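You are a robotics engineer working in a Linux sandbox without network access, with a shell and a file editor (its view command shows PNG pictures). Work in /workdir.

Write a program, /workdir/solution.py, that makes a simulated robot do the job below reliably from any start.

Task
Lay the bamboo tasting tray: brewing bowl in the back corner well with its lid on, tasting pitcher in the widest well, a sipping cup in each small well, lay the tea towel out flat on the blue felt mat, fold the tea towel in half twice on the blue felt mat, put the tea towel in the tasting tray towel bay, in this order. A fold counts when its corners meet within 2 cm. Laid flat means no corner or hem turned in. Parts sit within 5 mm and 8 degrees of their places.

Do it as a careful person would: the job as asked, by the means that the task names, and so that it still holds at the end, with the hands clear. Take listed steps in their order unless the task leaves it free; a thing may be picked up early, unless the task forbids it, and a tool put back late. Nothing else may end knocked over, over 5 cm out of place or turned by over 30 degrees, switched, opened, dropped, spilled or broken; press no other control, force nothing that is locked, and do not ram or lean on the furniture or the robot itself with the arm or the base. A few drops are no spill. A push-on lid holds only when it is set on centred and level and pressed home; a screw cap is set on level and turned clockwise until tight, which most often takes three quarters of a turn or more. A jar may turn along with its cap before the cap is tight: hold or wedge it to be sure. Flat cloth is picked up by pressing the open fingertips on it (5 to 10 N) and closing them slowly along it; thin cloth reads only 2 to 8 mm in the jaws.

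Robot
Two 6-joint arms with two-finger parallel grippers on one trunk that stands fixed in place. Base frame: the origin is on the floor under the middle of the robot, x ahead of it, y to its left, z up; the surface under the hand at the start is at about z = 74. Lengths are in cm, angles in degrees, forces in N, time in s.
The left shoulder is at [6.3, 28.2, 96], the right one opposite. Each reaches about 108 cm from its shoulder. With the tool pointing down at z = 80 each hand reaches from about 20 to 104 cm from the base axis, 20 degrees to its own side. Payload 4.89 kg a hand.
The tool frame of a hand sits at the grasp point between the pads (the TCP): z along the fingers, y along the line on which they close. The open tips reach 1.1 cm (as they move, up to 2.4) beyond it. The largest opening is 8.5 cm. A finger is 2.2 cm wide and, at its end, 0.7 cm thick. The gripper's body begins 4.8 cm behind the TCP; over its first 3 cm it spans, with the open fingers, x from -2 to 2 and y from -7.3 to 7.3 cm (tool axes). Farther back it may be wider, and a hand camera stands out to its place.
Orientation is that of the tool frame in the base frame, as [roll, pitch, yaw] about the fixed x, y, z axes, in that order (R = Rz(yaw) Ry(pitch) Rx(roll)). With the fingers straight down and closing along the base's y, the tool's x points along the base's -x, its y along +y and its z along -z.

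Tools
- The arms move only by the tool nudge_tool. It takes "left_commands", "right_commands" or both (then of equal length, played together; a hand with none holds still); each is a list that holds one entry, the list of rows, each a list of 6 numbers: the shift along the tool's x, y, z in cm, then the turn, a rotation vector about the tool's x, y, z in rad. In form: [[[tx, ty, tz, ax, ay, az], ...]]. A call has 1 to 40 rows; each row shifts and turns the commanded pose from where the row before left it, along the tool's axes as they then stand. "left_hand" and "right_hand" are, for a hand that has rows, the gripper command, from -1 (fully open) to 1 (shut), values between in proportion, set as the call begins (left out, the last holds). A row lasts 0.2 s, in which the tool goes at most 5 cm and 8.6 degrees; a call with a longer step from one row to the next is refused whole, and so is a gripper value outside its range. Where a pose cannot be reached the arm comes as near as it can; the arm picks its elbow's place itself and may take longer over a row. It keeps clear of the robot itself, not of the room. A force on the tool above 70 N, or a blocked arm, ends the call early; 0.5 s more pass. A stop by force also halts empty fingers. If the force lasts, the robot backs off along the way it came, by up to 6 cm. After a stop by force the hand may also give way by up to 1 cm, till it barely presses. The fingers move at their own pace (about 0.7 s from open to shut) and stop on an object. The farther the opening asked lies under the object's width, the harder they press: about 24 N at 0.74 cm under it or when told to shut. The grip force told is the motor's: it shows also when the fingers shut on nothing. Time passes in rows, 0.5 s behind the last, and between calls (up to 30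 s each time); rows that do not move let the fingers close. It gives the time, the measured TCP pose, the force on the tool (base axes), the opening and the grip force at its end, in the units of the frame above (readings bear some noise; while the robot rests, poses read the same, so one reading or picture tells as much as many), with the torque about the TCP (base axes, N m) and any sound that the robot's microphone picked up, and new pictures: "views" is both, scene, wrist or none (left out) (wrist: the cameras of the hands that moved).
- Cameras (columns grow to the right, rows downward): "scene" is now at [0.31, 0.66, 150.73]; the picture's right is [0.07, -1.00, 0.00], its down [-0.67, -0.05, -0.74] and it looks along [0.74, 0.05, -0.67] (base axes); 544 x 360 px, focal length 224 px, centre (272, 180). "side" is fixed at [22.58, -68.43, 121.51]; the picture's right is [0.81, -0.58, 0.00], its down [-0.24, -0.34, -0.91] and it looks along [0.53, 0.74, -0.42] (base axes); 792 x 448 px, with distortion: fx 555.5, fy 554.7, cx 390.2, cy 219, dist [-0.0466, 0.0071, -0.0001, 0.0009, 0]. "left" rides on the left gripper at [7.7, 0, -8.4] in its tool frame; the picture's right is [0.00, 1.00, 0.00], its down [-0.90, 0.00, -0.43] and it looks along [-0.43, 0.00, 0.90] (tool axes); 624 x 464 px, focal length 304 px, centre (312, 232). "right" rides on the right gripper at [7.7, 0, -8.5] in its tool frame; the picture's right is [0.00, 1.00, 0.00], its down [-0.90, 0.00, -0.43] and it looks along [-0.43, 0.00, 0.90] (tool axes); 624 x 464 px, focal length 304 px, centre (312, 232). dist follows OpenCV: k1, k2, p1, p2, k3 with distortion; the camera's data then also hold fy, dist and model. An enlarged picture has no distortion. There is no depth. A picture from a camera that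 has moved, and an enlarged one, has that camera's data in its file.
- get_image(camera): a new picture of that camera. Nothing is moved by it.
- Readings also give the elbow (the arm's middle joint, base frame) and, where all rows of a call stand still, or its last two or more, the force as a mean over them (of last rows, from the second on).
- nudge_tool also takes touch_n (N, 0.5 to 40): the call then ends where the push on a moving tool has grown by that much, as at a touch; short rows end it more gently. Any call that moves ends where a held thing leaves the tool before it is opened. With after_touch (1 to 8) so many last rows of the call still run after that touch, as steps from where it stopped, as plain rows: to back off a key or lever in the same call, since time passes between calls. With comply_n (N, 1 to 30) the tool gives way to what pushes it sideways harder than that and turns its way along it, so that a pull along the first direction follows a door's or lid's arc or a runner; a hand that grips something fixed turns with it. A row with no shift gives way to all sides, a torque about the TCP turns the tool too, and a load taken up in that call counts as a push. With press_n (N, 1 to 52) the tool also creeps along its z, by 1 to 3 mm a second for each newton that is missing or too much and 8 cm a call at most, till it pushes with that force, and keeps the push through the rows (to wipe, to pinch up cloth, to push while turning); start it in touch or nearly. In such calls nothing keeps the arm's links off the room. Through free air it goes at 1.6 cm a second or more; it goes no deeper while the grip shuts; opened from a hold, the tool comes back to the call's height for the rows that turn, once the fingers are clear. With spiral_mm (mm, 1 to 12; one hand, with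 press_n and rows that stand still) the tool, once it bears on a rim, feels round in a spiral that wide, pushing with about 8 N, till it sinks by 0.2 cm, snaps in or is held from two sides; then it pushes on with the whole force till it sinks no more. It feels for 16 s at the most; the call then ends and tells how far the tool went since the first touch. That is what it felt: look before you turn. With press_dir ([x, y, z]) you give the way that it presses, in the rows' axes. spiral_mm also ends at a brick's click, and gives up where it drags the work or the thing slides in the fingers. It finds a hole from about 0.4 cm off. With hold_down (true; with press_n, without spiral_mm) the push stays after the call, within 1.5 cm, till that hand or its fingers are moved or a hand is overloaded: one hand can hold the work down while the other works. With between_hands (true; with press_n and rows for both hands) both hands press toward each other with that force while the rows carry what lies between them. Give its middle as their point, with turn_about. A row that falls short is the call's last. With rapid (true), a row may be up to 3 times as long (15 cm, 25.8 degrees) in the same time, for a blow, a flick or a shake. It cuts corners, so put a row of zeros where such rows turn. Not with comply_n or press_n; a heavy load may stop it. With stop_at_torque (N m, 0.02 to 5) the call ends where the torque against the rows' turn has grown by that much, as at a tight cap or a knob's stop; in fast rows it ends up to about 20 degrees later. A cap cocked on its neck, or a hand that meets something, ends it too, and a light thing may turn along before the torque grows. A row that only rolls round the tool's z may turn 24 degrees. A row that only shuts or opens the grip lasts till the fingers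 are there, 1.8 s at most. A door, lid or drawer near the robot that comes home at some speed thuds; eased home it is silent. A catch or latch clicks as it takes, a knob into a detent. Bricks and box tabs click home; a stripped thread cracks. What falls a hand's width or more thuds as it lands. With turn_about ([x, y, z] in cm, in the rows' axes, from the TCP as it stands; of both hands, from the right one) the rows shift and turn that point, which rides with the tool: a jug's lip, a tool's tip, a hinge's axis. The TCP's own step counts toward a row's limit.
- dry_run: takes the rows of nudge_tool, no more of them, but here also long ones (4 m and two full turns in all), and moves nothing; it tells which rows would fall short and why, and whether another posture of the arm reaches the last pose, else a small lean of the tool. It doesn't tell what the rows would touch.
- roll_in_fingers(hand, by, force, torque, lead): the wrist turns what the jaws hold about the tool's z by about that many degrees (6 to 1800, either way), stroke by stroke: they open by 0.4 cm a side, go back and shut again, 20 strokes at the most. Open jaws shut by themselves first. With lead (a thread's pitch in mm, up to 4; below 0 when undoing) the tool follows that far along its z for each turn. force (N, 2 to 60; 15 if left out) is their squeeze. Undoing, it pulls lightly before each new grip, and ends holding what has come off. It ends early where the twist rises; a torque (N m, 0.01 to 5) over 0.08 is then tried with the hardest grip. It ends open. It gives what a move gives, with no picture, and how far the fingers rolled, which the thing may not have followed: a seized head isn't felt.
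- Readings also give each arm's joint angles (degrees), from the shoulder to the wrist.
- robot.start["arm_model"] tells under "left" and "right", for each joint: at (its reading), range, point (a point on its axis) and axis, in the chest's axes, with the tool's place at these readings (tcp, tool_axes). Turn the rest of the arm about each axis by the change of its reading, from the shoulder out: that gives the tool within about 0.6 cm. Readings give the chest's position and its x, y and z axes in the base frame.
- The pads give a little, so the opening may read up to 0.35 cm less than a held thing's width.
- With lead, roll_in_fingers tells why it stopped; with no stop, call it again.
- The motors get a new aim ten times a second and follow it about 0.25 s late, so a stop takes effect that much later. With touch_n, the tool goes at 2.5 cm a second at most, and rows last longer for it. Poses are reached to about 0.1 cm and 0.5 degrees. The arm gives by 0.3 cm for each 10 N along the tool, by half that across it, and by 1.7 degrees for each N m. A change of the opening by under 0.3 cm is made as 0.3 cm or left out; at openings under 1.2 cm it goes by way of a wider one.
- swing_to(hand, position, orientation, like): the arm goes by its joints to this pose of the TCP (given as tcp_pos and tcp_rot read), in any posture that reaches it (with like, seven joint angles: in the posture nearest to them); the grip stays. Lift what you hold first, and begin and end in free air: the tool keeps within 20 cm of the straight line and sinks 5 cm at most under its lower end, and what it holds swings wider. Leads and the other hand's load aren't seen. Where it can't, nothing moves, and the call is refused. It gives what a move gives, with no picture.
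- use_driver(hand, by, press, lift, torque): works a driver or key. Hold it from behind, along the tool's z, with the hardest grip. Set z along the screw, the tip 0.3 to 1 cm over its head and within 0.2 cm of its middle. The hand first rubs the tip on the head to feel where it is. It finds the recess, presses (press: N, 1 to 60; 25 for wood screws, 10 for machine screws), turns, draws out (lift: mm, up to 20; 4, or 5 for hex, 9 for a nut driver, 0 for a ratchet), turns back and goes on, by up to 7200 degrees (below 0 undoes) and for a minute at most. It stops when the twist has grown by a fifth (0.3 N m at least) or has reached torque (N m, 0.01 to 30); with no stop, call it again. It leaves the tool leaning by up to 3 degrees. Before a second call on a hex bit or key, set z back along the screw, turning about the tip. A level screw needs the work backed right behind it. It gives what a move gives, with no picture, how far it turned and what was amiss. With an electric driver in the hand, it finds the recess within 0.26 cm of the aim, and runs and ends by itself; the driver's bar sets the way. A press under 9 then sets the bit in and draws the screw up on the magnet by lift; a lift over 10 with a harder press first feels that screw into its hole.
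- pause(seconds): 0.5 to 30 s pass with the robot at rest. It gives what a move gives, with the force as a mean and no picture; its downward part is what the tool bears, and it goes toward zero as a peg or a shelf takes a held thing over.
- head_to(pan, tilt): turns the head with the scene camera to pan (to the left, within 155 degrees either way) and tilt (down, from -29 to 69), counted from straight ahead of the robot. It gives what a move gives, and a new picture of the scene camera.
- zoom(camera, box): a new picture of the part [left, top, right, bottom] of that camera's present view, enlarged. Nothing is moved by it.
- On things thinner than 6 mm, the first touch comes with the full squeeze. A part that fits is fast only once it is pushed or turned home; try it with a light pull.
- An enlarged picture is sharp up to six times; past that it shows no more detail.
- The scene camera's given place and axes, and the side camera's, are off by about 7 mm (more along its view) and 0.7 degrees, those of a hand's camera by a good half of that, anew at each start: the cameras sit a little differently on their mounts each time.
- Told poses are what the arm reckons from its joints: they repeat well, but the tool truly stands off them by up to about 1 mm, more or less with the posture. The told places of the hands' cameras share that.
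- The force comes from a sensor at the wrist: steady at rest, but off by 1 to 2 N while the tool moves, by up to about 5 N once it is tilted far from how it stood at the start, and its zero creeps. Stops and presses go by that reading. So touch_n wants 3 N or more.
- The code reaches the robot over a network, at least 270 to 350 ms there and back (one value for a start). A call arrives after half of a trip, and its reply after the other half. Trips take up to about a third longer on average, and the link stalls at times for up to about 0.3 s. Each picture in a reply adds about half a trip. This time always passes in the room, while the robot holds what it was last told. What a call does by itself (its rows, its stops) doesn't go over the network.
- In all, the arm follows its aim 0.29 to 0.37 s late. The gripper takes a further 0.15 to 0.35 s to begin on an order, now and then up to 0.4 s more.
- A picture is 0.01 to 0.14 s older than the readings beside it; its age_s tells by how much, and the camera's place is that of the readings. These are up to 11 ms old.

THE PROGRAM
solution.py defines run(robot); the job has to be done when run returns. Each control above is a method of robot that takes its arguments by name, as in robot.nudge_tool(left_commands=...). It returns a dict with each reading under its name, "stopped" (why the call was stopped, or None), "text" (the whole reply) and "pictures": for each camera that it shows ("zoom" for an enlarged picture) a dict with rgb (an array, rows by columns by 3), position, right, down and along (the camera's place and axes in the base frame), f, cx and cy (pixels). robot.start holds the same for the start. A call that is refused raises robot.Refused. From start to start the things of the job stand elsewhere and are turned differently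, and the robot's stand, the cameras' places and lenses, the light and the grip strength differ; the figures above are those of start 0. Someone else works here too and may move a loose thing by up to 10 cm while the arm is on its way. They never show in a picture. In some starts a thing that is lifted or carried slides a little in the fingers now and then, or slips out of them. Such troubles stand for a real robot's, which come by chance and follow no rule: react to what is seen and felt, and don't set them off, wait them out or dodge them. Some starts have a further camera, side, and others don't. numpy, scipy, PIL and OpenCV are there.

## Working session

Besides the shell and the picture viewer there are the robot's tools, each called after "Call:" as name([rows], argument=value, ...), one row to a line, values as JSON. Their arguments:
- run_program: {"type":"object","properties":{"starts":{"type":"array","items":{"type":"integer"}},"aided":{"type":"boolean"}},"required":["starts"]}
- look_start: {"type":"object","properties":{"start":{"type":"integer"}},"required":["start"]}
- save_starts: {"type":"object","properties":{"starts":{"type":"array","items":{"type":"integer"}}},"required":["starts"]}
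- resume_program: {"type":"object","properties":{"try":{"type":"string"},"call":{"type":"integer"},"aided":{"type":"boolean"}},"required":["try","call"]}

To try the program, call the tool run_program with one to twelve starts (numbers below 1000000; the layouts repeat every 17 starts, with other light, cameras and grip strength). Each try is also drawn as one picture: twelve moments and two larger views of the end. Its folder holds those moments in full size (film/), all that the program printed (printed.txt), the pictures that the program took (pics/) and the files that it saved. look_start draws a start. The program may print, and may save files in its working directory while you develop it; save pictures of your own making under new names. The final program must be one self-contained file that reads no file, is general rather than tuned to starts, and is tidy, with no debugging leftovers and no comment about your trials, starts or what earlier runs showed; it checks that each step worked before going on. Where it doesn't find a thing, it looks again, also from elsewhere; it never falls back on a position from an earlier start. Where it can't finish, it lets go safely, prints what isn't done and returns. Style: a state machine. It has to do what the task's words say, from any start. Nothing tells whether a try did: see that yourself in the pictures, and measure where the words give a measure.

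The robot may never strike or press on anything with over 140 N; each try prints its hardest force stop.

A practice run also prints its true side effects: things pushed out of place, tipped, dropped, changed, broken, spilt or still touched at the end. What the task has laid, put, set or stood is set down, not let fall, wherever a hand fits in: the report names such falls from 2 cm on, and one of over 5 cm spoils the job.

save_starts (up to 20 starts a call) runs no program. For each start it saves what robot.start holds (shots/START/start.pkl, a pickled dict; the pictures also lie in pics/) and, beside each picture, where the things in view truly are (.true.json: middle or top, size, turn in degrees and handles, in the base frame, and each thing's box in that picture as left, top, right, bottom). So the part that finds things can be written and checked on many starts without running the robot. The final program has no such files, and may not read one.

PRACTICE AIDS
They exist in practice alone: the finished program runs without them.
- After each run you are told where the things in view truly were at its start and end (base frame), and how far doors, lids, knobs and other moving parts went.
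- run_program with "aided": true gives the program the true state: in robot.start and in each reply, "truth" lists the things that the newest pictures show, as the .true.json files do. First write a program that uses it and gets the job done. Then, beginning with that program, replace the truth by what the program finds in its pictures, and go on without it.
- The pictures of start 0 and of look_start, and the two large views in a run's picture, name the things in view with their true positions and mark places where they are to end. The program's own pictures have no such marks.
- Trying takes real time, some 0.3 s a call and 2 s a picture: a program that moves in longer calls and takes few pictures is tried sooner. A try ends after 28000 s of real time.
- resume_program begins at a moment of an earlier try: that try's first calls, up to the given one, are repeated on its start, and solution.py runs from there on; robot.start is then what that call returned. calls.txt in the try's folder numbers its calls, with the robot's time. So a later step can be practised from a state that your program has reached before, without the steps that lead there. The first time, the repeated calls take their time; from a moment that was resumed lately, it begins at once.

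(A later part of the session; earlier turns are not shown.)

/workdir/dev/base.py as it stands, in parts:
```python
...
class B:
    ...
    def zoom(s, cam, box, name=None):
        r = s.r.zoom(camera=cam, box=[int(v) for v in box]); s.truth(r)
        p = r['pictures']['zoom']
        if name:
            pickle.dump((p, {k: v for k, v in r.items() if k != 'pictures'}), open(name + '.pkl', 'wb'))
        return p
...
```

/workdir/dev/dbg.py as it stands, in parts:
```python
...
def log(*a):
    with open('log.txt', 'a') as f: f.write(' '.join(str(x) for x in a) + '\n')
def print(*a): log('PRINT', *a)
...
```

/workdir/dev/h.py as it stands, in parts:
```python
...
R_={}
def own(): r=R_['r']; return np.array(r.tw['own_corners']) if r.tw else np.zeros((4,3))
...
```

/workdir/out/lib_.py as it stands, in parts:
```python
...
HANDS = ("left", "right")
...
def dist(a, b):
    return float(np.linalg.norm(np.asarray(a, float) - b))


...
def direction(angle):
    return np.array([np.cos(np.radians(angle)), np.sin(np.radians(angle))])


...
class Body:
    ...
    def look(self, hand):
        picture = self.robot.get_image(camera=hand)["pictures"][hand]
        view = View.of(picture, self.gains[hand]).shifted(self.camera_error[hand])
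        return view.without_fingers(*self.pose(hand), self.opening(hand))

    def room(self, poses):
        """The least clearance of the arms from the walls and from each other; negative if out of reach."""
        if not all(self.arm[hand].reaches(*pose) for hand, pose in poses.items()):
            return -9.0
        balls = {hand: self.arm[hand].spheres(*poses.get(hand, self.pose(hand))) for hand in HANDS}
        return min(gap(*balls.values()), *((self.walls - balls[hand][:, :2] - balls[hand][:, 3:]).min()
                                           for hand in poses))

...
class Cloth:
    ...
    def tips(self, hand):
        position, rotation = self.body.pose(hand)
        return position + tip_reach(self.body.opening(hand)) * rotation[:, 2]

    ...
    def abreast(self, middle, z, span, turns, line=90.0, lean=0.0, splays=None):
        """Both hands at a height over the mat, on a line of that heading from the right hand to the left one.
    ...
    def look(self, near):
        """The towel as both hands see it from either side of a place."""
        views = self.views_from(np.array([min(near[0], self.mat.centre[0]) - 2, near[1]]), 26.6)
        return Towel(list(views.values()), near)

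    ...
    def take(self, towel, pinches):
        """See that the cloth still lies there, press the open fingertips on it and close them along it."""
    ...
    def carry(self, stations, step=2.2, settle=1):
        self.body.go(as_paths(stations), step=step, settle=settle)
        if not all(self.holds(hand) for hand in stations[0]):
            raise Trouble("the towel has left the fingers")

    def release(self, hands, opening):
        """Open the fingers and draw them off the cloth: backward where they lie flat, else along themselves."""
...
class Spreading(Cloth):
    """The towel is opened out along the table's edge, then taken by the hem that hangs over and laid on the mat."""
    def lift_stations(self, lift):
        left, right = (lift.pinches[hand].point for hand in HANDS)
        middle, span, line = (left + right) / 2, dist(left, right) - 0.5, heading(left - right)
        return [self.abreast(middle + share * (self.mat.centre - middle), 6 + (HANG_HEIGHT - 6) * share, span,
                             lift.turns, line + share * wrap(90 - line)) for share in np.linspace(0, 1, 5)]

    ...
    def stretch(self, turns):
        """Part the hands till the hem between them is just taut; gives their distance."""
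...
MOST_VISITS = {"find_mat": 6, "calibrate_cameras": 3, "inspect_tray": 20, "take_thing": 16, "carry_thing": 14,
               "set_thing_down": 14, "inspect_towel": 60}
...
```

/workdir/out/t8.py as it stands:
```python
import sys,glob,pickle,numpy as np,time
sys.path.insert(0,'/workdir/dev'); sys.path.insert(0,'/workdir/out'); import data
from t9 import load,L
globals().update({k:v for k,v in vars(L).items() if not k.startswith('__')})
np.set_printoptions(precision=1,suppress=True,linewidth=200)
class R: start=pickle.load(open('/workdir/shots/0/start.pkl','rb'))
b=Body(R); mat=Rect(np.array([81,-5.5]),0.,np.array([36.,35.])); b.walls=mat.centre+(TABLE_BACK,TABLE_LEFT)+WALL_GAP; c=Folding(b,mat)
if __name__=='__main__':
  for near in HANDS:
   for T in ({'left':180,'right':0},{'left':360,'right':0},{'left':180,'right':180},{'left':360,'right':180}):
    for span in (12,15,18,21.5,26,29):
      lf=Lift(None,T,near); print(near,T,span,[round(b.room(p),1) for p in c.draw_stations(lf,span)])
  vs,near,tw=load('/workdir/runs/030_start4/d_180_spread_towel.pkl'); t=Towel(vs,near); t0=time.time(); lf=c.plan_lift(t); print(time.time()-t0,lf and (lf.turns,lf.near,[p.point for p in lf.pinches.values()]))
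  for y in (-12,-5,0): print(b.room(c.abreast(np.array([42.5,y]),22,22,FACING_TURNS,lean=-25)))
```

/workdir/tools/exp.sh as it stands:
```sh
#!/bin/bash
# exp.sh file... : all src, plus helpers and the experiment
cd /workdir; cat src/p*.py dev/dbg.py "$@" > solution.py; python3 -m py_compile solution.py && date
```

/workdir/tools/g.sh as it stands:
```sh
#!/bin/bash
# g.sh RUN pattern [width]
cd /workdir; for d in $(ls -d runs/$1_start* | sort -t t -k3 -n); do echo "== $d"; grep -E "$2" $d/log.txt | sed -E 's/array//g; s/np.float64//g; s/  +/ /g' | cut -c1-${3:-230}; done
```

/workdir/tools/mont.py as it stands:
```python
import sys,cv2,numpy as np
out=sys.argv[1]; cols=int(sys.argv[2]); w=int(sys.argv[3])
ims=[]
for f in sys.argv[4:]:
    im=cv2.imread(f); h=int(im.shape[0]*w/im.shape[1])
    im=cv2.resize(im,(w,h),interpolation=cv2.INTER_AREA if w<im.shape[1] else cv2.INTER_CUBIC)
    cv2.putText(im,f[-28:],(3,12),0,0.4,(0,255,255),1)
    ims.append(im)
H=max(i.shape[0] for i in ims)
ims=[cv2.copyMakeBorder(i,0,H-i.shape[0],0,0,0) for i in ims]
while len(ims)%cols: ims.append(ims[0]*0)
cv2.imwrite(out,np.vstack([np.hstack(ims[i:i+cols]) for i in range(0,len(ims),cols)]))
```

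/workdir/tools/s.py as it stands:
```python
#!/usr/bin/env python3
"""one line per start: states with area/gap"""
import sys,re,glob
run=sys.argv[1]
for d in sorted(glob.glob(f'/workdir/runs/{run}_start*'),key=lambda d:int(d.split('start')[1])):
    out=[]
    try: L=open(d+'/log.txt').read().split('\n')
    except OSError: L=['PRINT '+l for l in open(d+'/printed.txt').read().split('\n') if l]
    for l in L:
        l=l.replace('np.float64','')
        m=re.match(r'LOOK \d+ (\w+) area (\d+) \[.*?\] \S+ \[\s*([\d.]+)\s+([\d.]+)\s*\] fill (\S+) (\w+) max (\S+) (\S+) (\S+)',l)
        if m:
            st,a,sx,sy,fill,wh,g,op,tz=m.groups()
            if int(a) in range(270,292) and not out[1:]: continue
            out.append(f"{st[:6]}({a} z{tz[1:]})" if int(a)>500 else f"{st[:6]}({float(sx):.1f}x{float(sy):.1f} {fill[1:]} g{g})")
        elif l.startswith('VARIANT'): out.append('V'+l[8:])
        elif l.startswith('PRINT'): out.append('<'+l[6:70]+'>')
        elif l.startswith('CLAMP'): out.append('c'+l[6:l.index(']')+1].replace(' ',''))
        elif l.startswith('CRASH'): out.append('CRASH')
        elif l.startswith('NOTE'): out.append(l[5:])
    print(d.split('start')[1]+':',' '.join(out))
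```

Call:
run_program(starts=[0,1,2,3,4,5,6,7,8,9,10,11], aided=true)

```text
start 0: the program ran to its end; ended at 161 s after 85 calls; force stops 0; side effects: none; picture: runs/031_start0/film.png
truly, at the start (base frame, cm): bamboo tasting tray middle [73.7, 30.3, 75.1], turned -91.0 degrees; brewing bowl middle [91.9, 48.8, 76.4], turned -7.0 degrees; tasting pitcher middle [90.9, 25.2, 76.4], turned -3.0 degrees; sipping cup middle [91.5, 16.2, 75.4], turned 2.0 degrees; sipping cup middle [104.1, 18.1, 75.4], turned -13.0 degrees; brewing bowl lid middle [96.8, 34.3, 75.3], turned 4.0 degrees; tea towel middle [77.4, -31.9, 75.4], its own corners [[80.0, -33.5, 74.1], [85.5, -37.3, 74.1], [72.6, -39.1, 74.1], [66.9, -22.2, 74.7]], 37% lying open; blue felt mat top [81.0, -5.5, 74.4], turned -90.0 degrees; tasting tray towel bay top [73.6, 23.5, 74.6], turned -91.0 degrees; bamboo size sign middle [74.0, -56.0, 80.9], turned -85.0 degrees
truly, at the end (base frame, cm): bamboo tasting tray middle [73.7, 30.3, 75.1], turned -91.0 degrees; brewing bowl middle [91.9, 48.8, 76.4], turned -7.0 degrees; tasting pitcher middle [90.9, 25.2, 76.4], turned -3.0 degrees; sipping cup middle [91.5, 16.2, 75.4], turned 2.0 degrees; sipping cup middle [104.1, 18.1, 75.4], turned -13.0 degrees; brewing bowl lid middle [96.8, 34.3, 75.3], turned 4.0 degrees; tea towel middle [66.4, -12.0, 73.7], its own corners [[58.9, 1.5, 67.5], [78.7, 2.7, 74.5], [79.7, -26.3, 74.1], [54.8, -21.8, 72.9]], 80% lying open; blue felt mat top [81.0, -5.5, 74.4], turned -90.0 degrees; tasting tray towel bay top [73.6, 23.5, 74.6], turned -91.0 degrees

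start 1: the program ran to its end; ended at 163 s after 85 calls; force stops 0; side effects: none; picture: runs/031_start1/film.png
truly, at the start (base frame, cm): bamboo tasting tray middle [72.2, 36.6, 75.1], turned -86.0 degrees; brewing bowl middle [93.8, 48.5, 76.4], turned 17.0 degrees; tasting pitcher middle [94.2, 27.5, 76.4], turned -7.0 degrees; sipping cup middle [89.0, 16.7, 75.4], turned 9.0 degrees; sipping cup middle [104.8, 15.4, 75.4], turned -21.0 degrees; brewing bowl lid middle [96.0, 35.7, 75.3], turned 3.0 degrees; tea towel middle [77.4, -31.9, 75.4], its own corners [[80.0, -33.5, 74.1], [85.5, -37.3, 74.1], [72.6, -39.1, 74.1], [66.9, -22.2, 74.7]], 37% lying open; blue felt mat top [81.0, -5.5, 74.4], turned -90.0 degrees; tasting tray towel bay top [72.7, 29.8, 74.6], turned -86.0 degrees; bamboo size sign middle [74.0, -56.0, 80.9], turned -85.0 degrees; folded green t-shirt middle [74.3, -55.7, 77.1], turned -89.0 degrees; folded green t-shirt middle [75.4, -56.4, 75.0], turned -91.0 degrees
truly, at the end (base frame, cm): bamboo tasting tray middle [72.2, 36.6, 75.1], turned -86.0 degrees; brewing bowl middle [93.8, 48.5, 76.4], turned 17.0 degrees; tasting pitcher middle [94.2, 27.5, 76.4], turned -7.0 degrees; sipping cup middle [89.0, 16.7, 75.4], turned 9.0 degrees; sipping cup middle [104.8, 15.4, 75.4], turned -21.0 degrees; brewing bowl lid middle [96.0, 35.7, 75.3], turned 3.0 degrees; tea towel middle [66.5, -12.5, 73.6], its own corners [[58.9, 0.2, 66.8], [77.7, 3.4, 74.5], [80.6, -25.9, 74.1], [57.1, -27.9, 70.1]], 81% lying open; blue felt mat top [81.0, -5.5, 74.4], turned -90.0 degrees; tasting tray towel bay top [72.7, 29.8, 74.6], turned -86.0 degrees

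start 2: the program ran to its end; ended at 158 s after 85 calls; force stops 0; side effects: none; picture: runs/031_start2/film.png
truly, at the start (base frame, cm): bamboo tasting tray middle [74.0, 32.7, 75.1], turned -86.0 degrees; brewing bowl middle [93.2, 45.3, 76.4], turned 11.0 degrees; tasting pitcher middle [94.6, 27.7, 76.4], turned -10.0 degrees; sipping cup middle [90.8, 19.5, 75.4], turned -14.0 degrees; sipping cup middle [101.0, 17.4, 75.4], turned 21.0 degrees; brewing bowl lid middle [96.8, 35.9, 75.3], turned 2.0 degrees; tea towel middle [77.4, -31.9, 75.4], its own corners [[80.0, -33.5, 74.1], [85.5, -37.3, 74.1], [72.6, -39.1, 74.1], [66.9, -22.2, 74.7]], 37% lying open; blue felt mat top [81.0, -5.5, 74.4], turned -90.0 degrees; tasting tray towel bay top [74.4, 25.9, 74.6], turned -86.0 degrees
truly, at the end (base frame, cm): bamboo tasting tray middle [74.0, 32.7, 75.1], turned -86.0 degrees; brewing bowl middle [93.2, 45.3, 76.4], turned 11.0 degrees; tasting pitcher middle [94.6, 27.7, 76.4], turned -10.0 degrees; sipping cup middle [90.8, 19.5, 75.4], turned -14.0 degrees; sipping cup middle [101.0, 17.4, 75.4], turned 21.0 degrees; brewing bowl lid middle [96.8, 35.9, 75.3], turned 2.0 degrees; tea towel middle [66.4, -12.5, 73.6], its own corners [[58.6, 0.2, 66.6], [77.7, 3.4, 74.5], [80.7, -25.7, 74.1], [57.8, -27.8, 70.2]], 82% lying open; blue felt mat top [81.0, -5.5, 74.4], turned -90.0 degrees; tasting tray towel bay top [74.4, 25.9, 74.6], turned -86.0 degrees

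start 3: the program ran to its end; ended at 161 s after 85 calls; force stops 0; side effects: none; picture: runs/031_start3/film.png
truly, at the start (base frame, cm): bamboo tasting tray middle [72.8, 36.4, 75.1], turned -96.0 degrees; brewing bowl middle [94.2, 49.5, 76.4], turned -22.0 degrees; tasting pitcher middle [92.6, 27.2, 76.4], turned -4.0 degrees; sipping cup middle [91.0, 15.9, 75.4], turned 3.0 degrees; sipping cup middle [103.6, 7.7, 75.4], turned -34.0 degrees; brewing bowl lid middle [95.3, 38.0, 75.3], turned -14.0 degrees; tea towel middle [77.4, -31.9, 75.4], its own corners [[80.0, -33.5, 74.1], [85.5, -37.3, 74.1], [72.6, -39.1, 74.1], [66.9, -22.2, 74.7]], 37% lying open; blue felt mat top [81.0, -5.5, 74.4], turned -90.0 degrees; tasting tray towel bay top [72.1, 29.6, 74.6], turned -96.0 degrees; bamboo size sign middle [74.0, -56.0, 80.9], turned -85.0 degrees; folded green t-shirt middle [74.3, -55.7, 77.1], turned -89.0 degrees; folded green t-shirt middle [75.4, -56.4, 75.0], turned -91.0 degrees
truly, at the end (base frame, cm): bamboo tasting tray middle [72.8, 36.4, 75.1], turned -96.0 degrees; brewing bowl middle [94.2, 49.5, 76.4], turned -22.0 degrees; tasting pitcher middle [92.6, 27.2, 76.4], turned -4.0 degrees; sipping cup middle [91.0, 15.9, 75.4], turned 3.0 degrees; sipping cup middle [103.6, 7.7, 75.4], turned -34.0 degrees; brewing bowl lid middle [95.3, 38.0, 75.3], turned -14.0 degrees; tea towel middle [65.7, -12.6, 73.4], its own corners [[58.8, -0.4, 65.3], [76.2, 3.6, 74.5], [79.9, -25.4, 74.1], [54.7, -23.2, 72.8]], 77% lying open; blue felt mat top [81.0, -5.5, 74.4], turned -90.0 degrees; tasting tray towel bay top [72.1, 29.6, 74.6], turned -96.0 degrees

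start 4: the program ran to its end; ended at 166 s after 87 calls; force stops 0; side effects: none; picture: runs/031_start4/film.png
truly, at the start (base frame, cm): bamboo tasting tray middle [71.6, 35.5, 75.1], turned -88.0 degrees; brewing bowl middle [101.4, 36.8, 76.4], turned -3.0 degrees; tasting pitcher middle [87.8, 26.3, 76.4], turned 12.0 degrees; sipping cup middle [91.0, 16.3, 75.4], turned 5.0 degrees; sipping cup middle [96.4, 24.9, 75.4], turned -22.0 degrees; brewing bowl lid middle [91.4, 40.0, 75.3], turned 3.0 degrees; tea towel middle [77.4, -31.9, 75.4], its own corners [[80.0, -33.5, 74.1], [85.5, -37.3, 74.1], [72.6, -39.1, 74.1], [66.9, -22.2, 74.7]], 37% lying open; blue felt mat top [81.0, -5.5, 74.4], turned -90.0 degrees; tasting tray towel bay top [71.8, 28.7, 74.6], turned -88.0 degrees; bamboo size sign middle [74.0, -56.0, 80.9], turned -85.0 degrees; folded green t-shirt middle [74.3, -55.7, 77.1], turned -89.0 degrees; folded green t-shirt middle [75.4, -56.4, 75.0], turned -91.0 degrees
truly, at the end (base frame, cm): bamboo tasting tray middle [71.6, 35.5, 75.1], turned -88.0 degrees; brewing bowl middle [101.4, 36.8, 76.4], turned -3.0 degrees; tasting pitcher middle [87.8, 26.3, 76.4], turned 12.0 degrees; sipping cup middle [91.0, 16.3, 75.4], turned 5.0 degrees; sipping cup middle [96.4, 24.9, 75.4], turned -22.0 degrees; brewing bowl lid middle [91.4, 40.0, 75.3], turned 3.0 degrees; tea towel middle [66.6, -12.0, 73.6], its own corners [[58.8, 1.1, 67.3], [78.4, 3.5, 74.5], [80.2, -25.8, 74.1], [57.7, -26.6, 69.6]], 82% lying open; blue felt mat top [81.0, -5.5, 74.4], turned -90.0 degrees; tasting tray towel bay top [71.8, 28.7, 74.6], turned -88.0 degrees

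start 5: the program ran to its end; ended at 166 s after 87 calls; force stops 0; side effects: none; picture: runs/031_start5/film.png
truly, at the start (base frame, cm): bamboo tasting tray middle [73.3, 36.4, 75.1], turned -94.0 degrees; brewing bowl middle [97.3, 47.7, 76.4], turned 16.0 degrees; tasting pitcher middle [94.0, 28.0, 76.4], turned 0.0 degrees; sipping cup middle [91.6, 17.1, 75.4], turned 4.0 degrees; sipping cup middle [100.4, 19.0, 75.4], turned 5.0 degrees; brewing bowl lid middle [97.5, 35.9, 75.3], turned 3.0 degrees; tea towel middle [77.4, -31.9, 75.4], its own corners [[80.0, -33.5, 74.1], [85.5, -37.3, 74.1], [72.6, -39.1, 74.1], [66.9, -22.2, 74.7]], 37% lying open; blue felt mat top [81.0, -5.5, 74.4], turned -90.0 degrees; tasting tray towel bay top [72.8, 29.6, 74.6], turned -94.0 degrees
truly, at the end (base frame, cm): bamboo tasting tray middle [73.3, 36.4, 75.1], turned -94.0 degrees; brewing bowl middle [97.3, 47.7, 76.4], turned 16.0 degrees; tasting pitcher middle [94.0, 28.0, 76.4], turned 0.0 degrees; sipping cup middle [91.6, 17.1, 75.4], turned 4.0 degrees; sipping cup middle [100.4, 19.0, 75.4], turned 5.0 degrees; brewing bowl lid middle [97.5, 35.9, 75.3], turned 3.0 degrees; tea towel middle [66.0, -12.2, 73.4], its own corners [[59.0, 1.0, 66.8], [77.7, 3.3, 74.5], [79.4, -26.0, 74.1], [58.1, -26.9, 68.9]], 78% lying open; blue felt mat top [81.0, -5.5, 74.4], turned -90.0 degrees; tasting tray towel bay top [72.8, 29.6, 74.6], turned -94.0 degrees

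start 6: the program ran to its end; ended at 159 s after 86 calls; force stops 0; side effects: none; picture: runs/031_start6/film.png
truly, at the start (base frame, cm): bamboo tasting tray middle [72.8, 34.3, 75.1], turned -91.0 degrees; brewing bowl middle [97.0, 44.5, 76.4], turned -24.0 degrees; tasting pitcher middle [93.6, 26.7, 76.4], turned 4.0 degrees; sipping cup middle [89.1, 18.6, 75.4], turned -23.0 degrees; sipping cup middle [103.5, 18.4, 75.4], turned -5.0 degrees; brewing bowl lid middle [95.8, 35.2, 75.3], turned 4.0 degrees; tea towel middle [77.4, -31.9, 75.4], its own corners [[80.0, -33.5, 74.1], [85.5, -37.3, 74.1], [72.6, -39.1, 74.1], [66.9, -22.2, 74.7]], 37% lying open; blue felt mat top [81.0, -5.5, 74.4], turned -90.0 degrees; tasting tray towel bay top [72.6, 27.5, 74.6], turned -91.0 degrees; bamboo size sign middle [74.0, -56.0, 80.9], turned -85.0 degrees; folded green t-shirt middle [74.3, -55.7, 77.1], turned -89.0 degrees
truly, at the end (base frame, cm): bamboo tasting tray middle [72.8, 34.3, 75.1], turned -91.0 degrees; brewing bowl middle [97.0, 44.5, 76.4], turned -24.0 degrees; tasting pitcher middle [93.6, 26.7, 76.4], turned 4.0 degrees; sipping cup middle [89.1, 18.6, 75.4], turned -23.0 degrees; sipping cup middle [103.5, 18.4, 75.4], turned -5.0 degrees; brewing bowl lid middle [95.8, 35.2, 75.3], turned 4.0 degrees; tea towel middle [66.2, -12.3, 73.6], its own corners [[58.8, 0.5, 66.7], [77.6, 3.3, 74.5], [80.1, -25.9, 74.1], [54.9, -22.0, 73.3]], 80% lying open; blue felt mat top [81.0, -5.5, 74.4], turned -90.0 degrees; tasting tray towel bay top [72.6, 27.5, 74.6], turned -91.0 degrees

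start 7: the program ran to its end; ended at 159 s after 86 calls; force stops 0; side effects: none; picture: runs/031_start7/film.png
truly, at the start (base frame, cm): bamboo tasting tray middle [74.0, 35.4, 75.1], turned -88.0 degrees; brewing bowl middle [92.3, 44.0, 76.4], turned 4.0 degrees; tasting pitcher middle [91.5, 27.5, 76.4], turned -6.0 degrees; sipping cup middle [90.3, 15.4, 75.4], turned -2.0 degrees; sipping cup middle [104.9, 16.1, 75.4], turned 22.0 degrees; brewing bowl lid middle [94.0, 35.7, 75.3], turned -6.0 degrees; tea towel middle [77.4, -31.9, 75.4], its own corners [[80.0, -33.5, 74.1], [85.5, -37.3, 74.1], [72.6, -39.1, 74.1], [66.9, -22.2, 74.7]], 37% lying open; blue felt mat top [81.0, -5.5, 74.4], turned -90.0 degrees; tasting tray towel bay top [74.2, 28.6, 74.6], turned -88.0 degrees
truly, at the end (base frame, cm): bamboo tasting tray middle [74.0, 35.4, 75.1], turned -88.0 degrees; brewing bowl middle [92.3, 44.0, 76.4], turned 4.0 degrees; tasting pitcher middle [91.5, 27.5, 76.4], turned -6.0 degrees; sipping cup middle [90.3, 15.4, 75.4], turned -2.0 degrees; sipping cup middle [104.9, 16.1, 75.4], turned 22.0 degrees; brewing bowl lid middle [94.0, 35.7, 75.3], turned -6.0 degrees; tea towel middle [66.1, -12.3, 73.5], its own corners [[58.8, 0.4, 66.6], [77.6, 3.3, 74.5], [80.0, -26.1, 74.1], [54.8, -22.7, 72.7]], 79% lying open; blue felt mat top [81.0, -5.5, 74.4], turned -90.0 degrees; tasting tray towel bay top [74.2, 28.6, 74.6], turned -88.0 degrees

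start 8: the program ran to its end; ended at 155 s after 85 calls; force stops 0; side effects: none; picture: runs/031_start8/film.png
truly, at the start (base frame, cm): bamboo tasting tray middle [74.0, 32.0, 75.1], turned -90.0 degrees; brewing bowl middle [96.0, 47.1, 76.4], turned -3.0 degrees; tasting pitcher middle [91.9, 27.1, 76.4], turned -2.0 degrees; sipping cup middle [91.3, 14.8, 75.4], turned -3.0 degrees; sipping cup middle [100.4, 12.9, 75.4], turned 26.0 degrees; brewing bowl lid middle [92.5, 35.7, 75.3], turned 27.0 degrees; tea towel middle [77.4, -31.9, 75.4], its own corners [[80.0, -33.5, 74.1], [85.5, -37.3, 74.1], [72.6, -39.1, 74.1], [66.9, -22.2, 74.7]], 37% lying open; blue felt mat top [81.0, -5.5, 74.4], turned -90.0 degrees; tasting tray towel bay top [74.0, 25.2, 74.6], turned -90.0 degrees; bamboo size sign middle [74.0, -56.0, 80.9], turned -85.0 degrees; folded green t-shirt middle [74.3, -55.7, 77.1], turned -89.0 degrees; folded green t-shirt middle [75.4, -56.4, 75.0], turned -91.0 degrees
truly, at the end (base frame, cm): bamboo tasting tray middle [74.0, 32.0, 75.1], turned -90.0 degrees; brewing bowl middle [96.0, 47.1, 76.4], turned -3.0 degrees; tasting pitcher middle [91.9, 27.1, 76.4], turned -2.0 degrees; sipping cup middle [91.3, 14.8, 75.4], turned -3.0 degrees; sipping cup middle [100.4, 12.9, 75.4], turned 26.0 degrees; brewing bowl lid middle [92.5, 35.7, 75.3], turned 27.0 degrees; tea towel middle [66.1, -12.2, 73.5], its own corners [[58.8, 0.7, 66.6], [77.7, 3.5, 74.5], [80.0, -25.9, 74.1], [55.2, -21.9, 73.1]], 80% lying open; blue felt mat top [81.0, -5.5, 74.4], turned -90.0 degrees; tasting tray towel bay top [74.0, 25.2, 74.6], turned -90.0 degrees

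start 9: the program ran to its end; ended at 159 s after 85 calls; force stops 0; side effects: none; picture: runs/031_start9/film.png
truly, at the start (base frame, cm): bamboo tasting tray middle [74.6, 33.8, 75.1], turned -89.0 degrees; brewing bowl middle [97.5, 47.7, 76.4], turned -1.0 degrees; tasting pitcher middle [94.3, 27.3, 76.4], turned -4.0 degrees; sipping cup middle [91.3, 14.4, 75.4], turned -11.0 degrees; sipping cup middle [101.4, 19.7, 75.4], turned -2.0 degrees; brewing bowl lid middle [91.2, 39.7, 75.3], turned 1.0 degrees; tea towel middle [77.4, -31.9, 75.4], its own corners [[80.0, -33.5, 74.1], [85.5, -37.3, 74.1], [72.6, -39.1, 74.1], [66.9, -22.2, 74.7]], 37% lying open; blue felt mat top [81.0, -5.5, 74.4], turned -90.0 degrees; tasting tray towel bay top [74.7, 27.0, 74.6], turned -89.0 degrees
truly, at the end (base frame, cm): bamboo tasting tray middle [74.6, 33.8, 75.1], turned -89.0 degrees; brewing bowl middle [97.5, 47.7, 76.4], turned -1.0 degrees; tasting pitcher middle [94.3, 27.3, 76.4], turned -4.0 degrees; sipping cup middle [91.3, 14.4, 75.4], turned -11.0 degrees; sipping cup middle [101.4, 19.7, 75.4], turned -2.0 degrees; brewing bowl lid middle [91.2, 39.7, 75.3], turned 1.0 degrees; tea towel middle [67.5, -11.7, 73.9], its own corners [[58.7, 2.4, 68.8], [80.3, 3.2, 74.5], [80.7, -26.1, 74.1], [56.8, -26.9, 70.2]], 86% lying open; blue felt mat top [81.0, -5.5, 74.4], turned -90.0 degrees; tasting tray towel bay top [74.7, 27.0, 74.6], turned -89.0 degrees

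start 10: the program ran to its end; ended at 163 s after 85 calls; force stops 0; side effects: none; picture: runs/031_start10/film.png
truly, at the start (base frame, cm): bamboo tasting tray middle [72.3, 32.0, 75.1], turned -94.0 degrees; brewing bowl middle [94.5, 45.7, 76.4], turned 5.0 degrees; tasting pitcher middle [90.5, 24.4, 76.4], turned -9.0 degrees; sipping cup middle [89.6, 16.9, 75.4], turned -2.0 degrees; sipping cup middle [99.0, 15.8, 75.4], turned 11.0 degrees; brewing bowl lid middle [96.7, 35.4, 75.3], turned -15.0 degrees; tea towel middle [77.4, -31.9, 75.4], its own corners [[80.0, -33.5, 74.1], [85.5, -37.3, 74.1], [72.6, -39.1, 74.1], [66.9, -22.2, 74.7]], 37% lying open; blue felt mat top [81.0, -5.5, 74.4], turned -90.0 degrees; tasting tray towel bay top [71.8, 25.2, 74.6], turned -94.0 degrees
truly, at the end (base frame, cm): bamboo tasting tray middle [72.3, 32.0, 75.1], turned -94.0 degrees; brewing bowl middle [94.5, 45.7, 76.4], turned 5.0 degrees; tasting pitcher middle [90.5, 24.4, 76.4], turned -9.0 degrees; sipping cup middle [89.6, 16.9, 75.4], turned -2.0 degrees; sipping cup middle [99.0, 15.8, 75.4], turned 11.0 degrees; brewing bowl lid middle [96.7, 35.4, 75.3], turned -15.0 degrees; tea towel middle [66.0, -12.3, 73.5], its own corners [[58.8, 0.4, 66.2], [77.2, 3.4, 74.5], [80.0, -25.9, 74.1], [55.1, -22.0, 72.8]], 79% lying open; blue felt mat top [81.0, -5.5, 74.4], turned -90.0 degrees; tasting tray towel bay top [71.8, 25.2, 74.6], turned -94.0 degrees

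start 11: the program ran to its end; ended at 158 s after 85 calls; force stops 0; side effects: none; picture: runs/031_start11/film.png
truly, at the start (base frame, cm): bamboo tasting tray middle [73.4, 36.6, 75.1], turned -89.0 degrees; brewing bowl middle [98.4, 43.9, 76.4], turned 2.0 degrees; tasting pitcher middle [94.1, 27.2, 76.4], turned -5.0 degrees; sipping cup middle [90.1, 15.4, 75.4], turned -16.0 degrees; sipping cup middle [102.1, 9.8, 75.4], turned -13.0 degrees; brewing bowl lid middle [90.5, 35.5, 75.3], turned 1.0 degrees; tea towel middle [77.4, -31.9, 75.4], its own corners [[80.0, -33.5, 74.1], [85.5, -37.3, 74.1], [72.6, -39.1, 74.1], [66.9, -22.2, 74.7]], 37% lying open; blue felt mat top [81.0, -5.5, 74.4], turned -90.0 degrees; tasting tray towel bay top [73.6, 29.8, 74.6], turned -89.0 degrees; bamboo size sign middle [74.0, -56.0, 80.9], turned -85.0 degrees; folded green t-shirt middle [74.3, -55.7, 77.1], turned -89.0 degrees; folded green t-shirt middle [75.4, -56.4, 75.0], turned -91.0 degrees
truly, at the end (base frame, cm): bamboo tasting tray middle [73.4, 36.6, 75.1], turned -89.0 degrees; brewing bowl middle [98.4, 43.9, 76.4], turned 2.0 degrees; tasting pitcher middle [94.1, 27.2, 76.4], turned -5.0 degrees; sipping cup middle [90.1, 15.4, 75.4], turned -16.0 degrees; sipping cup middle [102.1, 9.8, 75.4], turned -13.0 degrees; brewing bowl lid middle [90.5, 35.5, 75.3], turned 1.0 degrees; tea towel middle [66.7, -11.7, 73.6], its own corners [[58.9, 1.9, 67.7], [79.0, 3.4, 74.5], [80.1, -26.0, 74.1], [57.2, -27.2, 69.2]], 82% lying open; blue felt mat top [81.0, -5.5, 74.4], turned -90.0 degrees; tasting tray towel bay top [73.6, 29.8, 74.6], turned -89.0 degrees
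```

```bash
cd /workdir; tools/s.py 031; tools/g.sh 031 "^(OVER|SPAN)" 200 | head -40; python3 tools/mont.py out/m.png 6 300 $(for s in 0 1 2 3 4 5 6 7 8 9 10 11; do ls runs/031_start$s/v_*.png | sed -n 2p; done)
```

```text
0: o4.0,4.8 lay_fl(602 z5.8) <lay_flat: the arm fell short> o4.0,4.7 lay_fl(603 z5.8) <lay_flat: the arm fell short> o4.0,4.7 lay_fl(604 z5.8) <Not done: lay the towel out flat on the mat; fold the towel in h>
1: o3.8,3.6 lay_fl(607 z4.9) <lay_flat: the arm fell short> o3.7,3.6 lay_fl(611 z4.9) <lay_flat: the arm fell short> o3.8,3.6 lay_fl(609 z4.9) <Not done: lay the towel out flat on the mat; fold the towel in h>
2: o3.7,4.0 lay_fl(607 z4.8) <lay_flat: the arm fell short> o3.6,4.0 lay_fl(611 z4.8) <lay_flat: the arm fell short> o3.6,4.0 lay_fl(610 z4.8) <Not done: lay the towel out flat on the mat; fold the towel in h>
3: o4.2,4.8 lay_fl(576 z5.5) <lay_flat: the arm fell short> o4.2,4.7 lay_fl(578 z5.5) <lay_flat: the arm fell short> o4.2,4.6 lay_fl(579 z5.5) <Not done: lay the towel out flat on the mat; fold the towel in h>
4: o3.7,4.3 lay_fl(610 z4.9) <lay_flat: the arm fell short> o3.7,4.2 lay_fl(612 z4.9) <lay_flat: the arm fell short> o3.7,4.2 lay_fl(611 z4.9) <Not done: lay the towel out flat on the mat; fold the towel in h>
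5: o3.9,4.0 lay_fl(589 z4.9) <lay_flat: the arm fell short> o3.9,4.1 lay_fl(591 z4.9) <lay_flat: the arm fell short> o3.9,4.1 lay_fl(590 z4.9) <Not done: lay the towel out flat on the mat; fold the towel in h>
6: o3.9,5.0 lay_fl(600 z5.6) <lay_flat: the arm fell short> o4.0,5.0 lay_fl(603 z5.6) <lay_flat: the arm fell short> o4.0,4.9 lay_fl(602 z5.6) <Not done: lay the towel out flat on the mat; fold the towel in h>
7: o4.0,4.8 lay_fl(594 z5.6) <lay_flat: the arm fell short> o4.0,4.8 lay_fl(597 z5.6) <lay_flat: the arm fell short> o4.0,4.8 lay_fl(596 z5.6) <Not done: lay the towel out flat on the mat; fold the towel in h>
8: o3.8,4.8 lay_fl(598 z5.5) <lay_flat: the arm fell short> o3.9,4.7 lay_fl(600 z5.5) <lay_flat: the arm fell short> o3.8,4.7 lay_fl(600 z5.5) <Not done: lay the towel out flat on the mat; fold the towel in h>
9: o3.6,3.5 lay_fl(649 z4.9) <lay_flat: the arm fell short> o3.5,3.5 lay_fl(653 z4.9) <lay_flat: the arm fell short> o3.5,3.6 lay_fl(651 z4.9) <Not done: lay the towel out flat on the mat; fold the towel in h>
10: o4.1,4.8 lay_fl(591 z5.6) <lay_flat: the arm fell short> o4.0,4.8 lay_fl(594 z5.6) <lay_flat: the arm fell short> o4.1,4.8 lay_fl(593 z5.6) <Not done: lay the towel out flat on the mat; fold the towel in h>
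11: o3.2,4.1 lay_fl(616 z4.9) <lay_flat: the arm fell short> o3.2,4.1 lay_fl(618 z4.9) <lay_flat: the arm fell short> o3.3,4.2 lay_fl(619 z4.9) <Not done: lay the towel out flat on the mat; fold the towel in h>
== runs/031_start0
SPAN 19.101796459672187 {'left': 180, 'right': 180}
OVER [3.95 4.81] top [0.1 0.77] far [-20.08 -21.49] true [(-0.4, -6.5, 2), (3.7, -1.1, -22)]
OVER [3.97 4.75] top [0.15 0.75] far [-20.09 -21.44] true [(-0.4, -6.5, 2), (3.7, -1.1, -22)]
OVER [3.98 4.71] top [0.12 0.79] far [-20.06 -21.46] true [(-0.4, -6.5, 2), (3.7, -1.1, -22)]
== runs/031_start1
SPAN 19.980509970688257 {'left': 180, 'right': 180}
OVER [3.8 3.64] top [0.08 0.19] far [-19.8 -21.74] true [(-0.4, -7.2, 0), (1.4, -3.9, -28)]
OVER [3.75 3.61] top [0.07 0.26] far [-19.88 -21.83] true [(-0.4, -7.2, 0), (1.4, -3.9, -28)]
OVER [3.79 3.62] top [0.14 0.27] far [-19.78 -21.8 ] true [(-0.4, -7.2, 0), (1.4, -3.9, -28)]
== runs/031_start2
SPAN 19.80631346198301 {'left': 180, 'right': 180}
OVER [3.66 4.01] top [0.09 0.01] far [-19.82 -21.85] true [(-0.1, -7.4, 0), (0.7, -3.8, -28)]
OVER [3.61 3.99] top [0.2 0.14] far [-19.76 -21.87] true [(-0.1, -7.4, 0), (0.7, -3.8, -28)]
OVER [3.58 3.95] top [0.21 0.2 ] far [-19.76 -21.77] true [(-0.1, -7.4, 0), (0.7, -3.8, -28)]
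== runs/031_start3
SPAN 19.57199994531352 {'left': 180, 'right': 180}
OVER [4.17 4.76] top [0.25 0.7 ] far [-18.5 -21.47] true [(-0.3, -8.7, 0), (3.8, -1.2, -23)]
OVER [4.21 4.73] top [0.36 0.68] far [-18.53 -21.48] true [(-0.3, -8.7, 0), (3.8, -1.2, -23)]
OVER [4.21 4.59] top [0.36 0.74] far [-18.54 -21.47] true [(-0.3, -8.7, 0), (3.8, -1.2, -23)]
== runs/031_start4
SPAN 18.908122029669137 {'left': 180, 'right': 180}
OVER [3.68 4.26] top [0.16 0.22] far [-20.17 -21.57] true [(-0.3, -6.7, 1), (0.8, -4.4, -27)]
OVER [3.67 4.25] top [0.25 0.35] far [-20.16 -21.59] true [(-0.3, -6.7, 1), (0.8, -4.4, -27)]
OVER [3.7 4.24] top [0.2 0.3] far [-20.16 -21.62] true [(-0.3, -6.7, 1), (0.8, -4.4, -27)]
== runs/031_start5
SPAN 18.47694043770295 {'left': 180, 'right': 180}
OVER [3.9 4.04] top [0.15 0.16] far [-19.58 -20.88] true [(-0.5, -7.2, 1), (0.4, -5.1, -27)]
OVER [3.92 4.08] top [0.24 0.18] far [-19.63 -20.91] true [(-0.5, -7.2, 1), (0.4, -5.1, -27)]
OVER [3.89 4.07] top [0.29 0.12] far [-19.61 -20.9 ] true [(-0.5, -7.2, 1), (0.4, -5.1, -27)]
== runs/031_start6
SPAN 19.25392590064774 {'left': 180, 'right': 180}
OVER [3.94 4.99] top [0.19 0.98] far [-19.64 -21.58] true [(-0.3, -7.3, 0), (3.6, -0.7, -22)]
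OVER [3.99 4.95] top [0.29 1.1 ] far [-19.6 -21.57] true [(-0.3, -7.3, 0), (3.6, -0.7, -22)]
OVER [3.99 4.94] top [0.25 1.07] far [-19.69 -21.62] true [(-0.3, -7.3, 0), (3.6, -0.7, -22)]
== runs/031_start7
SPAN 19.348974901491736 {'left': 180, 'right': 180}
OVER [3.99 4.79] top [0.12 0.53] far [-19.64 -21.46] true [(-0.3, -7.4, 0), (3.7, -1.3, -23)]
OVER [4.05 4.77] top [0.18 0.49] far [-19.62 -21.48] true [(-0.3, -7.4, 0), (3.7, -1.3, -23)]
OVER [4. 4.79] top [0.22 0.48] far [-19.58 -21.49] true [(-0.3, -7.4, 0), (3.7, -1.3, -23)]
```

View /workdir/out/m.png

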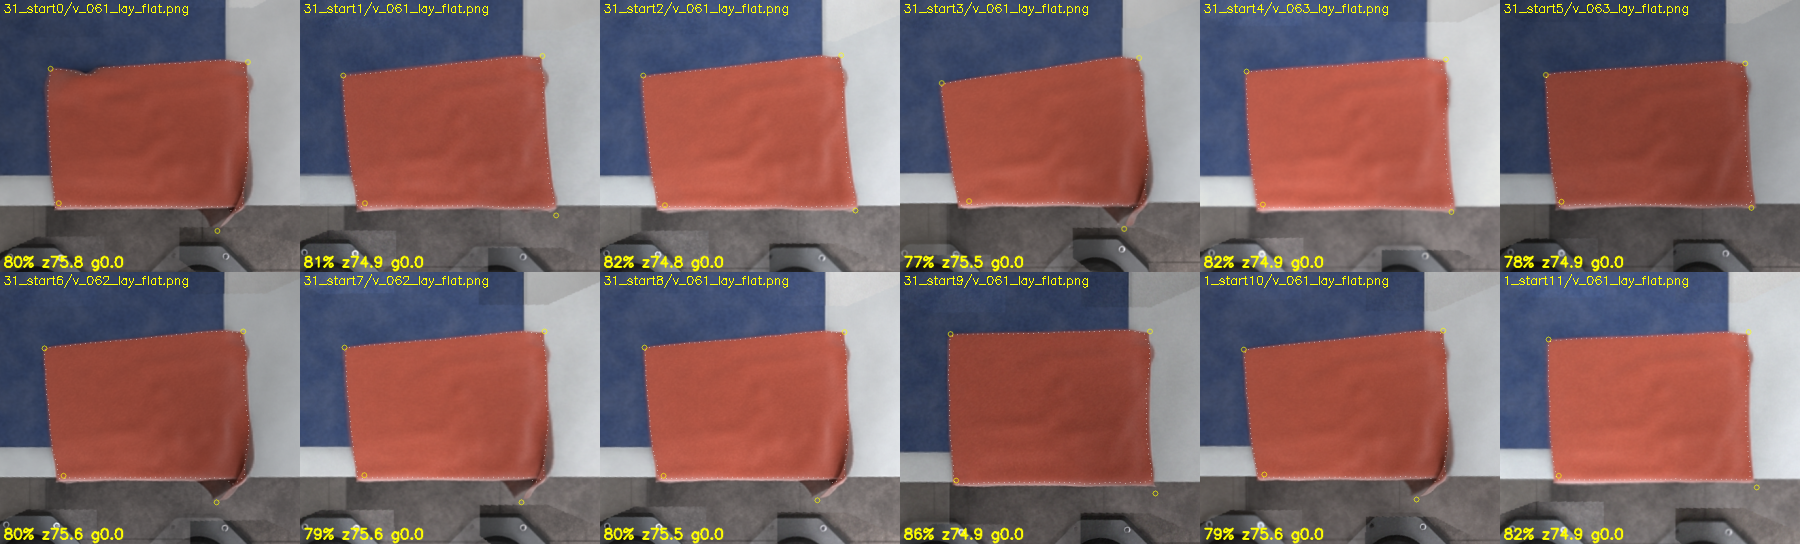

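```bash
cd /workdir; grep -E "^  \[|^   +>|PRINT" runs/031_start1/log.txt | grep -B4 -A1 "PRINT lay_flat" | head -8 | cut -c1-260
cat > dev/x.py <<'EOF'
SKIP_TRAY=True
MOST_VISITS.update(open_out=1,lay_flat=0,fold_once=0)
def variant(v,j):
    def open_out(s,towel,lift):
        s.take(towel,lift.pinches); s.carry(s.lift_stations(lift),step=2.5); span=s.stretch(lift.turns); T=lift.turns
        def side(line,cen,prof,splay=(0,0)):
            back,al=direction(line-90),direction(line); sp=dict(zip(HANDS,splay))
            return [s.abreast(s.mat.centre+cen+f*back+l*al,z,span,T,line,splays=sp) for f,z,l in prof]
        P=((18.5,31,0),(15,23,0),(-10.5,5,0),(-14.2,1.4,0))
        V=dict(A=side(90,(0,0),((22,31,0),(22,29,0),(17,23,0),(-10.5,5,0),(-14.2,1.4,0))),
               C=side(180,(-2,-1.5),P,(15,8)),
               E=side(180,(-2,-1.5),P,(4,0)),
               F=side(180,(-2,-1.5),((18.5,31,-7),(15,23,-6.5),(-10.5,5,0),(-14.2,1.4,0)),(15,8)),
               G=side(180,(-2,-1.5),((18.5,31,0),(6,24,0),(-10.5,8,0),(-14.2,1.4,0)),(15,8)))
        names='ACEFG'; order=[names[(v+k*(1+v//5%4))%5] for k in range(5)]
        for k,n in enumerate(order):
            st=V[n]; line=90 if n=='A' else 180
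            hub=[s.abreast(s.mat.centre,31,span,T,135,splays=dict(left=8,right=4))]
            try: s.carry(hub+st)
            except Trouble as e: log('NOTE',n,'TROUBLE',e); continue
            s.body.look('right'); O=own(); al=direction(line)
            log('LAID',n,O.tolist(),R_['r'].tw['lies_open'],R_['r'].tw['top_z'])
            log('NOTE','%s%.0f/%.0f'%(n,dist(O[0],O[1]),100*R_['r'].tw['lies_open']))
            if k<4: s.carry([st[-2],s.abreast(s.mat.centre-4*direction(line-90),31,span,T,line,splays=dict(left=8,right=4))],step=2.8)
        s.release(HANDS,5.5); j.towel_place=s.mat.centre
    Spreading.open_out=open_out
EOF
tools/exp.sh dev/h.py dev/x.py; cat > out/t11.py <<'EOF'
from t8 import *
s=c;T={'left':180,'right':180}
for span in (18.5,20):
    def side(line,cen,prof,splay=(0,0)):
            back,al=direction(line-90),direction(line); sp=dict(zip(HANDS,splay))
            return [s.abreast(s.mat.centre+cen+f*back+l*al,z,span,T,line,splays=sp) for f,z,l in prof]
    P=((18.5,31,0),(15,23,0),(-10.5,5,0),(-14.2,1.4,0))
    V=dict(A=side(90,(0,0),((22,31,0),(22,29,0),(17,23,0),(-10.5,5,0),(-14.2,1.4,0))),
               C=side(180,(-2,-1.5),P,(15,8)),
               E=side(180,(-2,-1.5),P,(4,0)),
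               F=side(180,(-2,-1.5),((18.5,31,-7),(15,23,-6.5),(-10.5,5,0),(-14.2,1.4,0)),(15,8)),
               G=side(180,(-2,-1.5),((18.5,31,0),(6,24,0),(-10.5,8,0),(-14.2,1.4,0)),(15,8)),H=[s.abreast(s.mat.centre,31,span,T,135,splays=dict(left=8,right=4))]+[s.abreast(s.mat.centre-4*direction(line-90),31,span,T,line,splays=dict(left=8,right=4)) for line in (90,180)])
    for k,st in V.items(): print(span,k,[round(b.room(p),1) for p in st],[round(np.degrees(np.arccos(-p['right'][1][2,2]))) for p in st])
EOF
cd out && python3 t11.py
```

```text
  [60 pic left]
  [61 pic right]
  [62 t=126.5 279s n=4 ] l [55.41, -1.11, 87.32] F[-1.4, 1.5, -1.8] w=6.53 g=0.0 r [55.42, -25.9, 87.35] F[-2.2, 0.9, 0.3] w=6.53 g=0.1 
  [63 t=128.6 282s n=8 ] l [53.36, -1.07, 79.16] F[-3.2, 2.6, -3.5] w=6.53 g=0.1 r [53.56, -25.86, 79.66] F[-3.8, 1.3, -0.6] w=6.53 g=0.0 
PRINT lay_flat: the arm fell short
  [64 t=130.2 284s n=3 ] l [53.35, -1.11, 88.97] F[-3.3, 1.7, -4.3] w=6.53 g=0.0 
--
  [72 pic left]
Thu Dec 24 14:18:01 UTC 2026
18.5 A [8.9, 8.7, 6.9, 3.3, 3.3] [36, 34, 20, 0, 0]
18.5 C [1.3, 0.5, 1.1, 1.0] [31, 21, 8, 8]
18.5 E [1.5, 0.5, 0.2, 0.1] [30, 20, 0, 0]
18.5 F [1.0, 0.2, 1.1, 1.0] [45, 33, 8, 8]
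18.5 G [1.3, 0.9, 1.1, 1.0] [31, 12, 8, 8]
18.5 H [4.1, 4.4, -2.4] [8, 4, 14]
20 A [10.1, 9.9, 8.1, 4.8, 4.8] [36, 34, 20, 0, 0]
20 C [1.8, 1.3, 2.5, 2.4] [31, 21, 8, 8]
20 E [2.4, 1.2, 1.6, 1.5] [32, 22, 0, 0]
20 F [0.4, 0.8, 2.5, 2.4] [47, 35, 8, 8]
20 G [1.8, 1.5, 2.5, 2.4] [31, 14, 8, 8]
20 H [5.5, 5.9, -1.9] [9, 4, 16]
```

```bash
cd /workdir && cat > dev/x.py <<'EOF'
SKIP_TRAY=True
MOST_VISITS.update(open_out=1,lay_flat=0,fold_once=0)
def lays(s,span,T):
    def side(line,cen,prof,splay=(0,0)):
        back,al=direction(line-90),direction(line); sp=dict(zip(HANDS,splay))
        return [s.abreast(s.mat.centre+cen+f*back+l*al,z,span,T,line,splays=sp) for f,z,l in prof]
    return dict(A=side(90,(0,0),((22,31,0),(22,29,0),(17,23,0),(-10.5,5,0),(-14.2,1.4,0))),
           B=side(90,(-1,0),((15,31,0),(12,24,0),(-10.5,5,0),(-14.2,1.4,0))),
           D=side(0,(0,0),((20,31,0),(16,23,0),(-10.5,5,0),(-14.2,1.4,0)),(0,10)),
           E=side(0,(0,0),((20,31,-6),(16,23,-5.5),(-10.5,5,0),(-14.2,1.4,0)),(0,10)),
           F=side(0,(0,0),((20,31,-6),(8,24,-5),(-10.5,8,0),(-14.2,1.4,0)),(0,10)))
def variant(v,j):
    Spreading.draw_stations=lambda s,lift,span: [] if lift.turns=={'left':180,'right':0} else [s.abreast(s.mat.centre+(90,0),5,20,lift.turns)]
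    def open_out(s,towel,lift):
        s.take(towel,lift.pinches); s.carry(s.lift_stations(lift),step=2.5); span=s.stretch(lift.turns); T=lift.turns
        r=R_['r']; V=lays(s,span,T)
        if v<4:
            r.head_to(pan=-4,tilt=38); p=r.zoom(camera='scene',box=[200,110,344,250])['pictures']['zoom']; cv2.imwrite('j_hang.png',p['rgb'][...,::-1])
        s.body.look('right'); log('HANG',own().tolist(),s.tips('left'),s.tips('right'))
        names='ABDEF'; order=[names[(v+k*(1+v//5%4))%5] for k in range(5)]
        for k,n in enumerate(order):
            st=V[n]; line=90 if n in 'AB' else 0
            hub=[s.abreast(s.mat.centre,31,span,T,45,splays=dict(left=0,right=5))]
            try: s.carry((hub if k or line==0 else [])+st)
            except Trouble as e: log('NOTE',n,'TROUBLE',e); continue
            s.body.look('right'); O=own()
            log('LAID',n,O.tolist(),r.tw['lies_open'],r.tw['top_z'])
            log('NOTE','%s%.0f/%.0f'%(n,dist(O[0],O[1]),100*r.tw['lies_open']))
            if k<4: s.carry([st[-2],s.abreast(s.mat.centre-4*direction(line-90),31,span,T,line,splays=dict(left=0,right=10*(line==0)))],step=2.8)
        s.release(HANDS,5.5); j.towel_place=s.mat.centre
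    Spreading.open_out=open_out
EOF
tools/exp.sh dev/h.py dev/x.py; cat > out/t11.py <<'EOF'
from t8 import *
src=open('/workdir/dev/x.py').read(); exec(src[src.index('def lays'):src.index('def variant')])
s=c;T={'left':180,'right':0}
for span in (18.5,20):
    V=lays(s,span,T); V['H']=[s.abreast(s.mat.centre,31,span,T,45,splays=dict(left=0,right=5)),s.abreast(s.mat.centre-4*direction(-90),31,span,T,0,splays=dict(left=0,right=10))]
    for k,st in V.items(): print(span,k,[round(b.room(p),1) for p in st],[[round(np.degrees(np.arccos(-p[h][1][2,2]))) for p in st] for h in HANDS])
EOF
cd out && python3 t11.py
```

```text
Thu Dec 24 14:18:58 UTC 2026
18.5 A [np.float64(10.6), np.float64(10.3), np.float64(13.1), 9.9, 9.9] [[46, 44, 28, 0, 0], [36, 34, 20, 0, 0]]
18.5 B [13.8, 12.0, 9.9, 9.9] [[28, 16, 0, 0], [20, 8, 0, 0]]
18.5 D [-9.0, 4.0, 1.9, 3.1] [[0, 44, 4, 0], [10, 10, 10, 10]]
18.5 E [5.3, 4.7, 1.9, 3.1] [[42, 32, 4, 0], [10, 10, 10, 10]]
18.5 F [5.3, 2.8, 1.9, 3.1] [[42, 22, 4, 0], [10, 10, 10, 10]]
18.5 H [10.2, 0.0] [[16, 22], [5, 10]]
20 A [np.float64(10.6), np.float64(10.3), np.float64(13.1), 11.4, 11.4] [[44, 42, 26, 0, 0], [36, 34, 20, 0, 0]]
20 B [15.0, 13.5, 11.4, 11.4] [[26, 16, 0, 0], [20, 8, 0, 0]]
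20 D [-9.0, 3.8, 3.3, 3.8] [[0, 46, 4, 2], [10, 10, 10, 10]]
20 E [5.2, 5.2, 3.3, 3.8] [[44, 32, 4, 2], [10, 10, 10, 10]]
20 F [5.2, 3.5, 2.6, 3.8] [[44, 24, 6, 2], [10, 10, 10, 10]]
20 H [11.7, 0.6] [[16, 24], [5, 10]]
```

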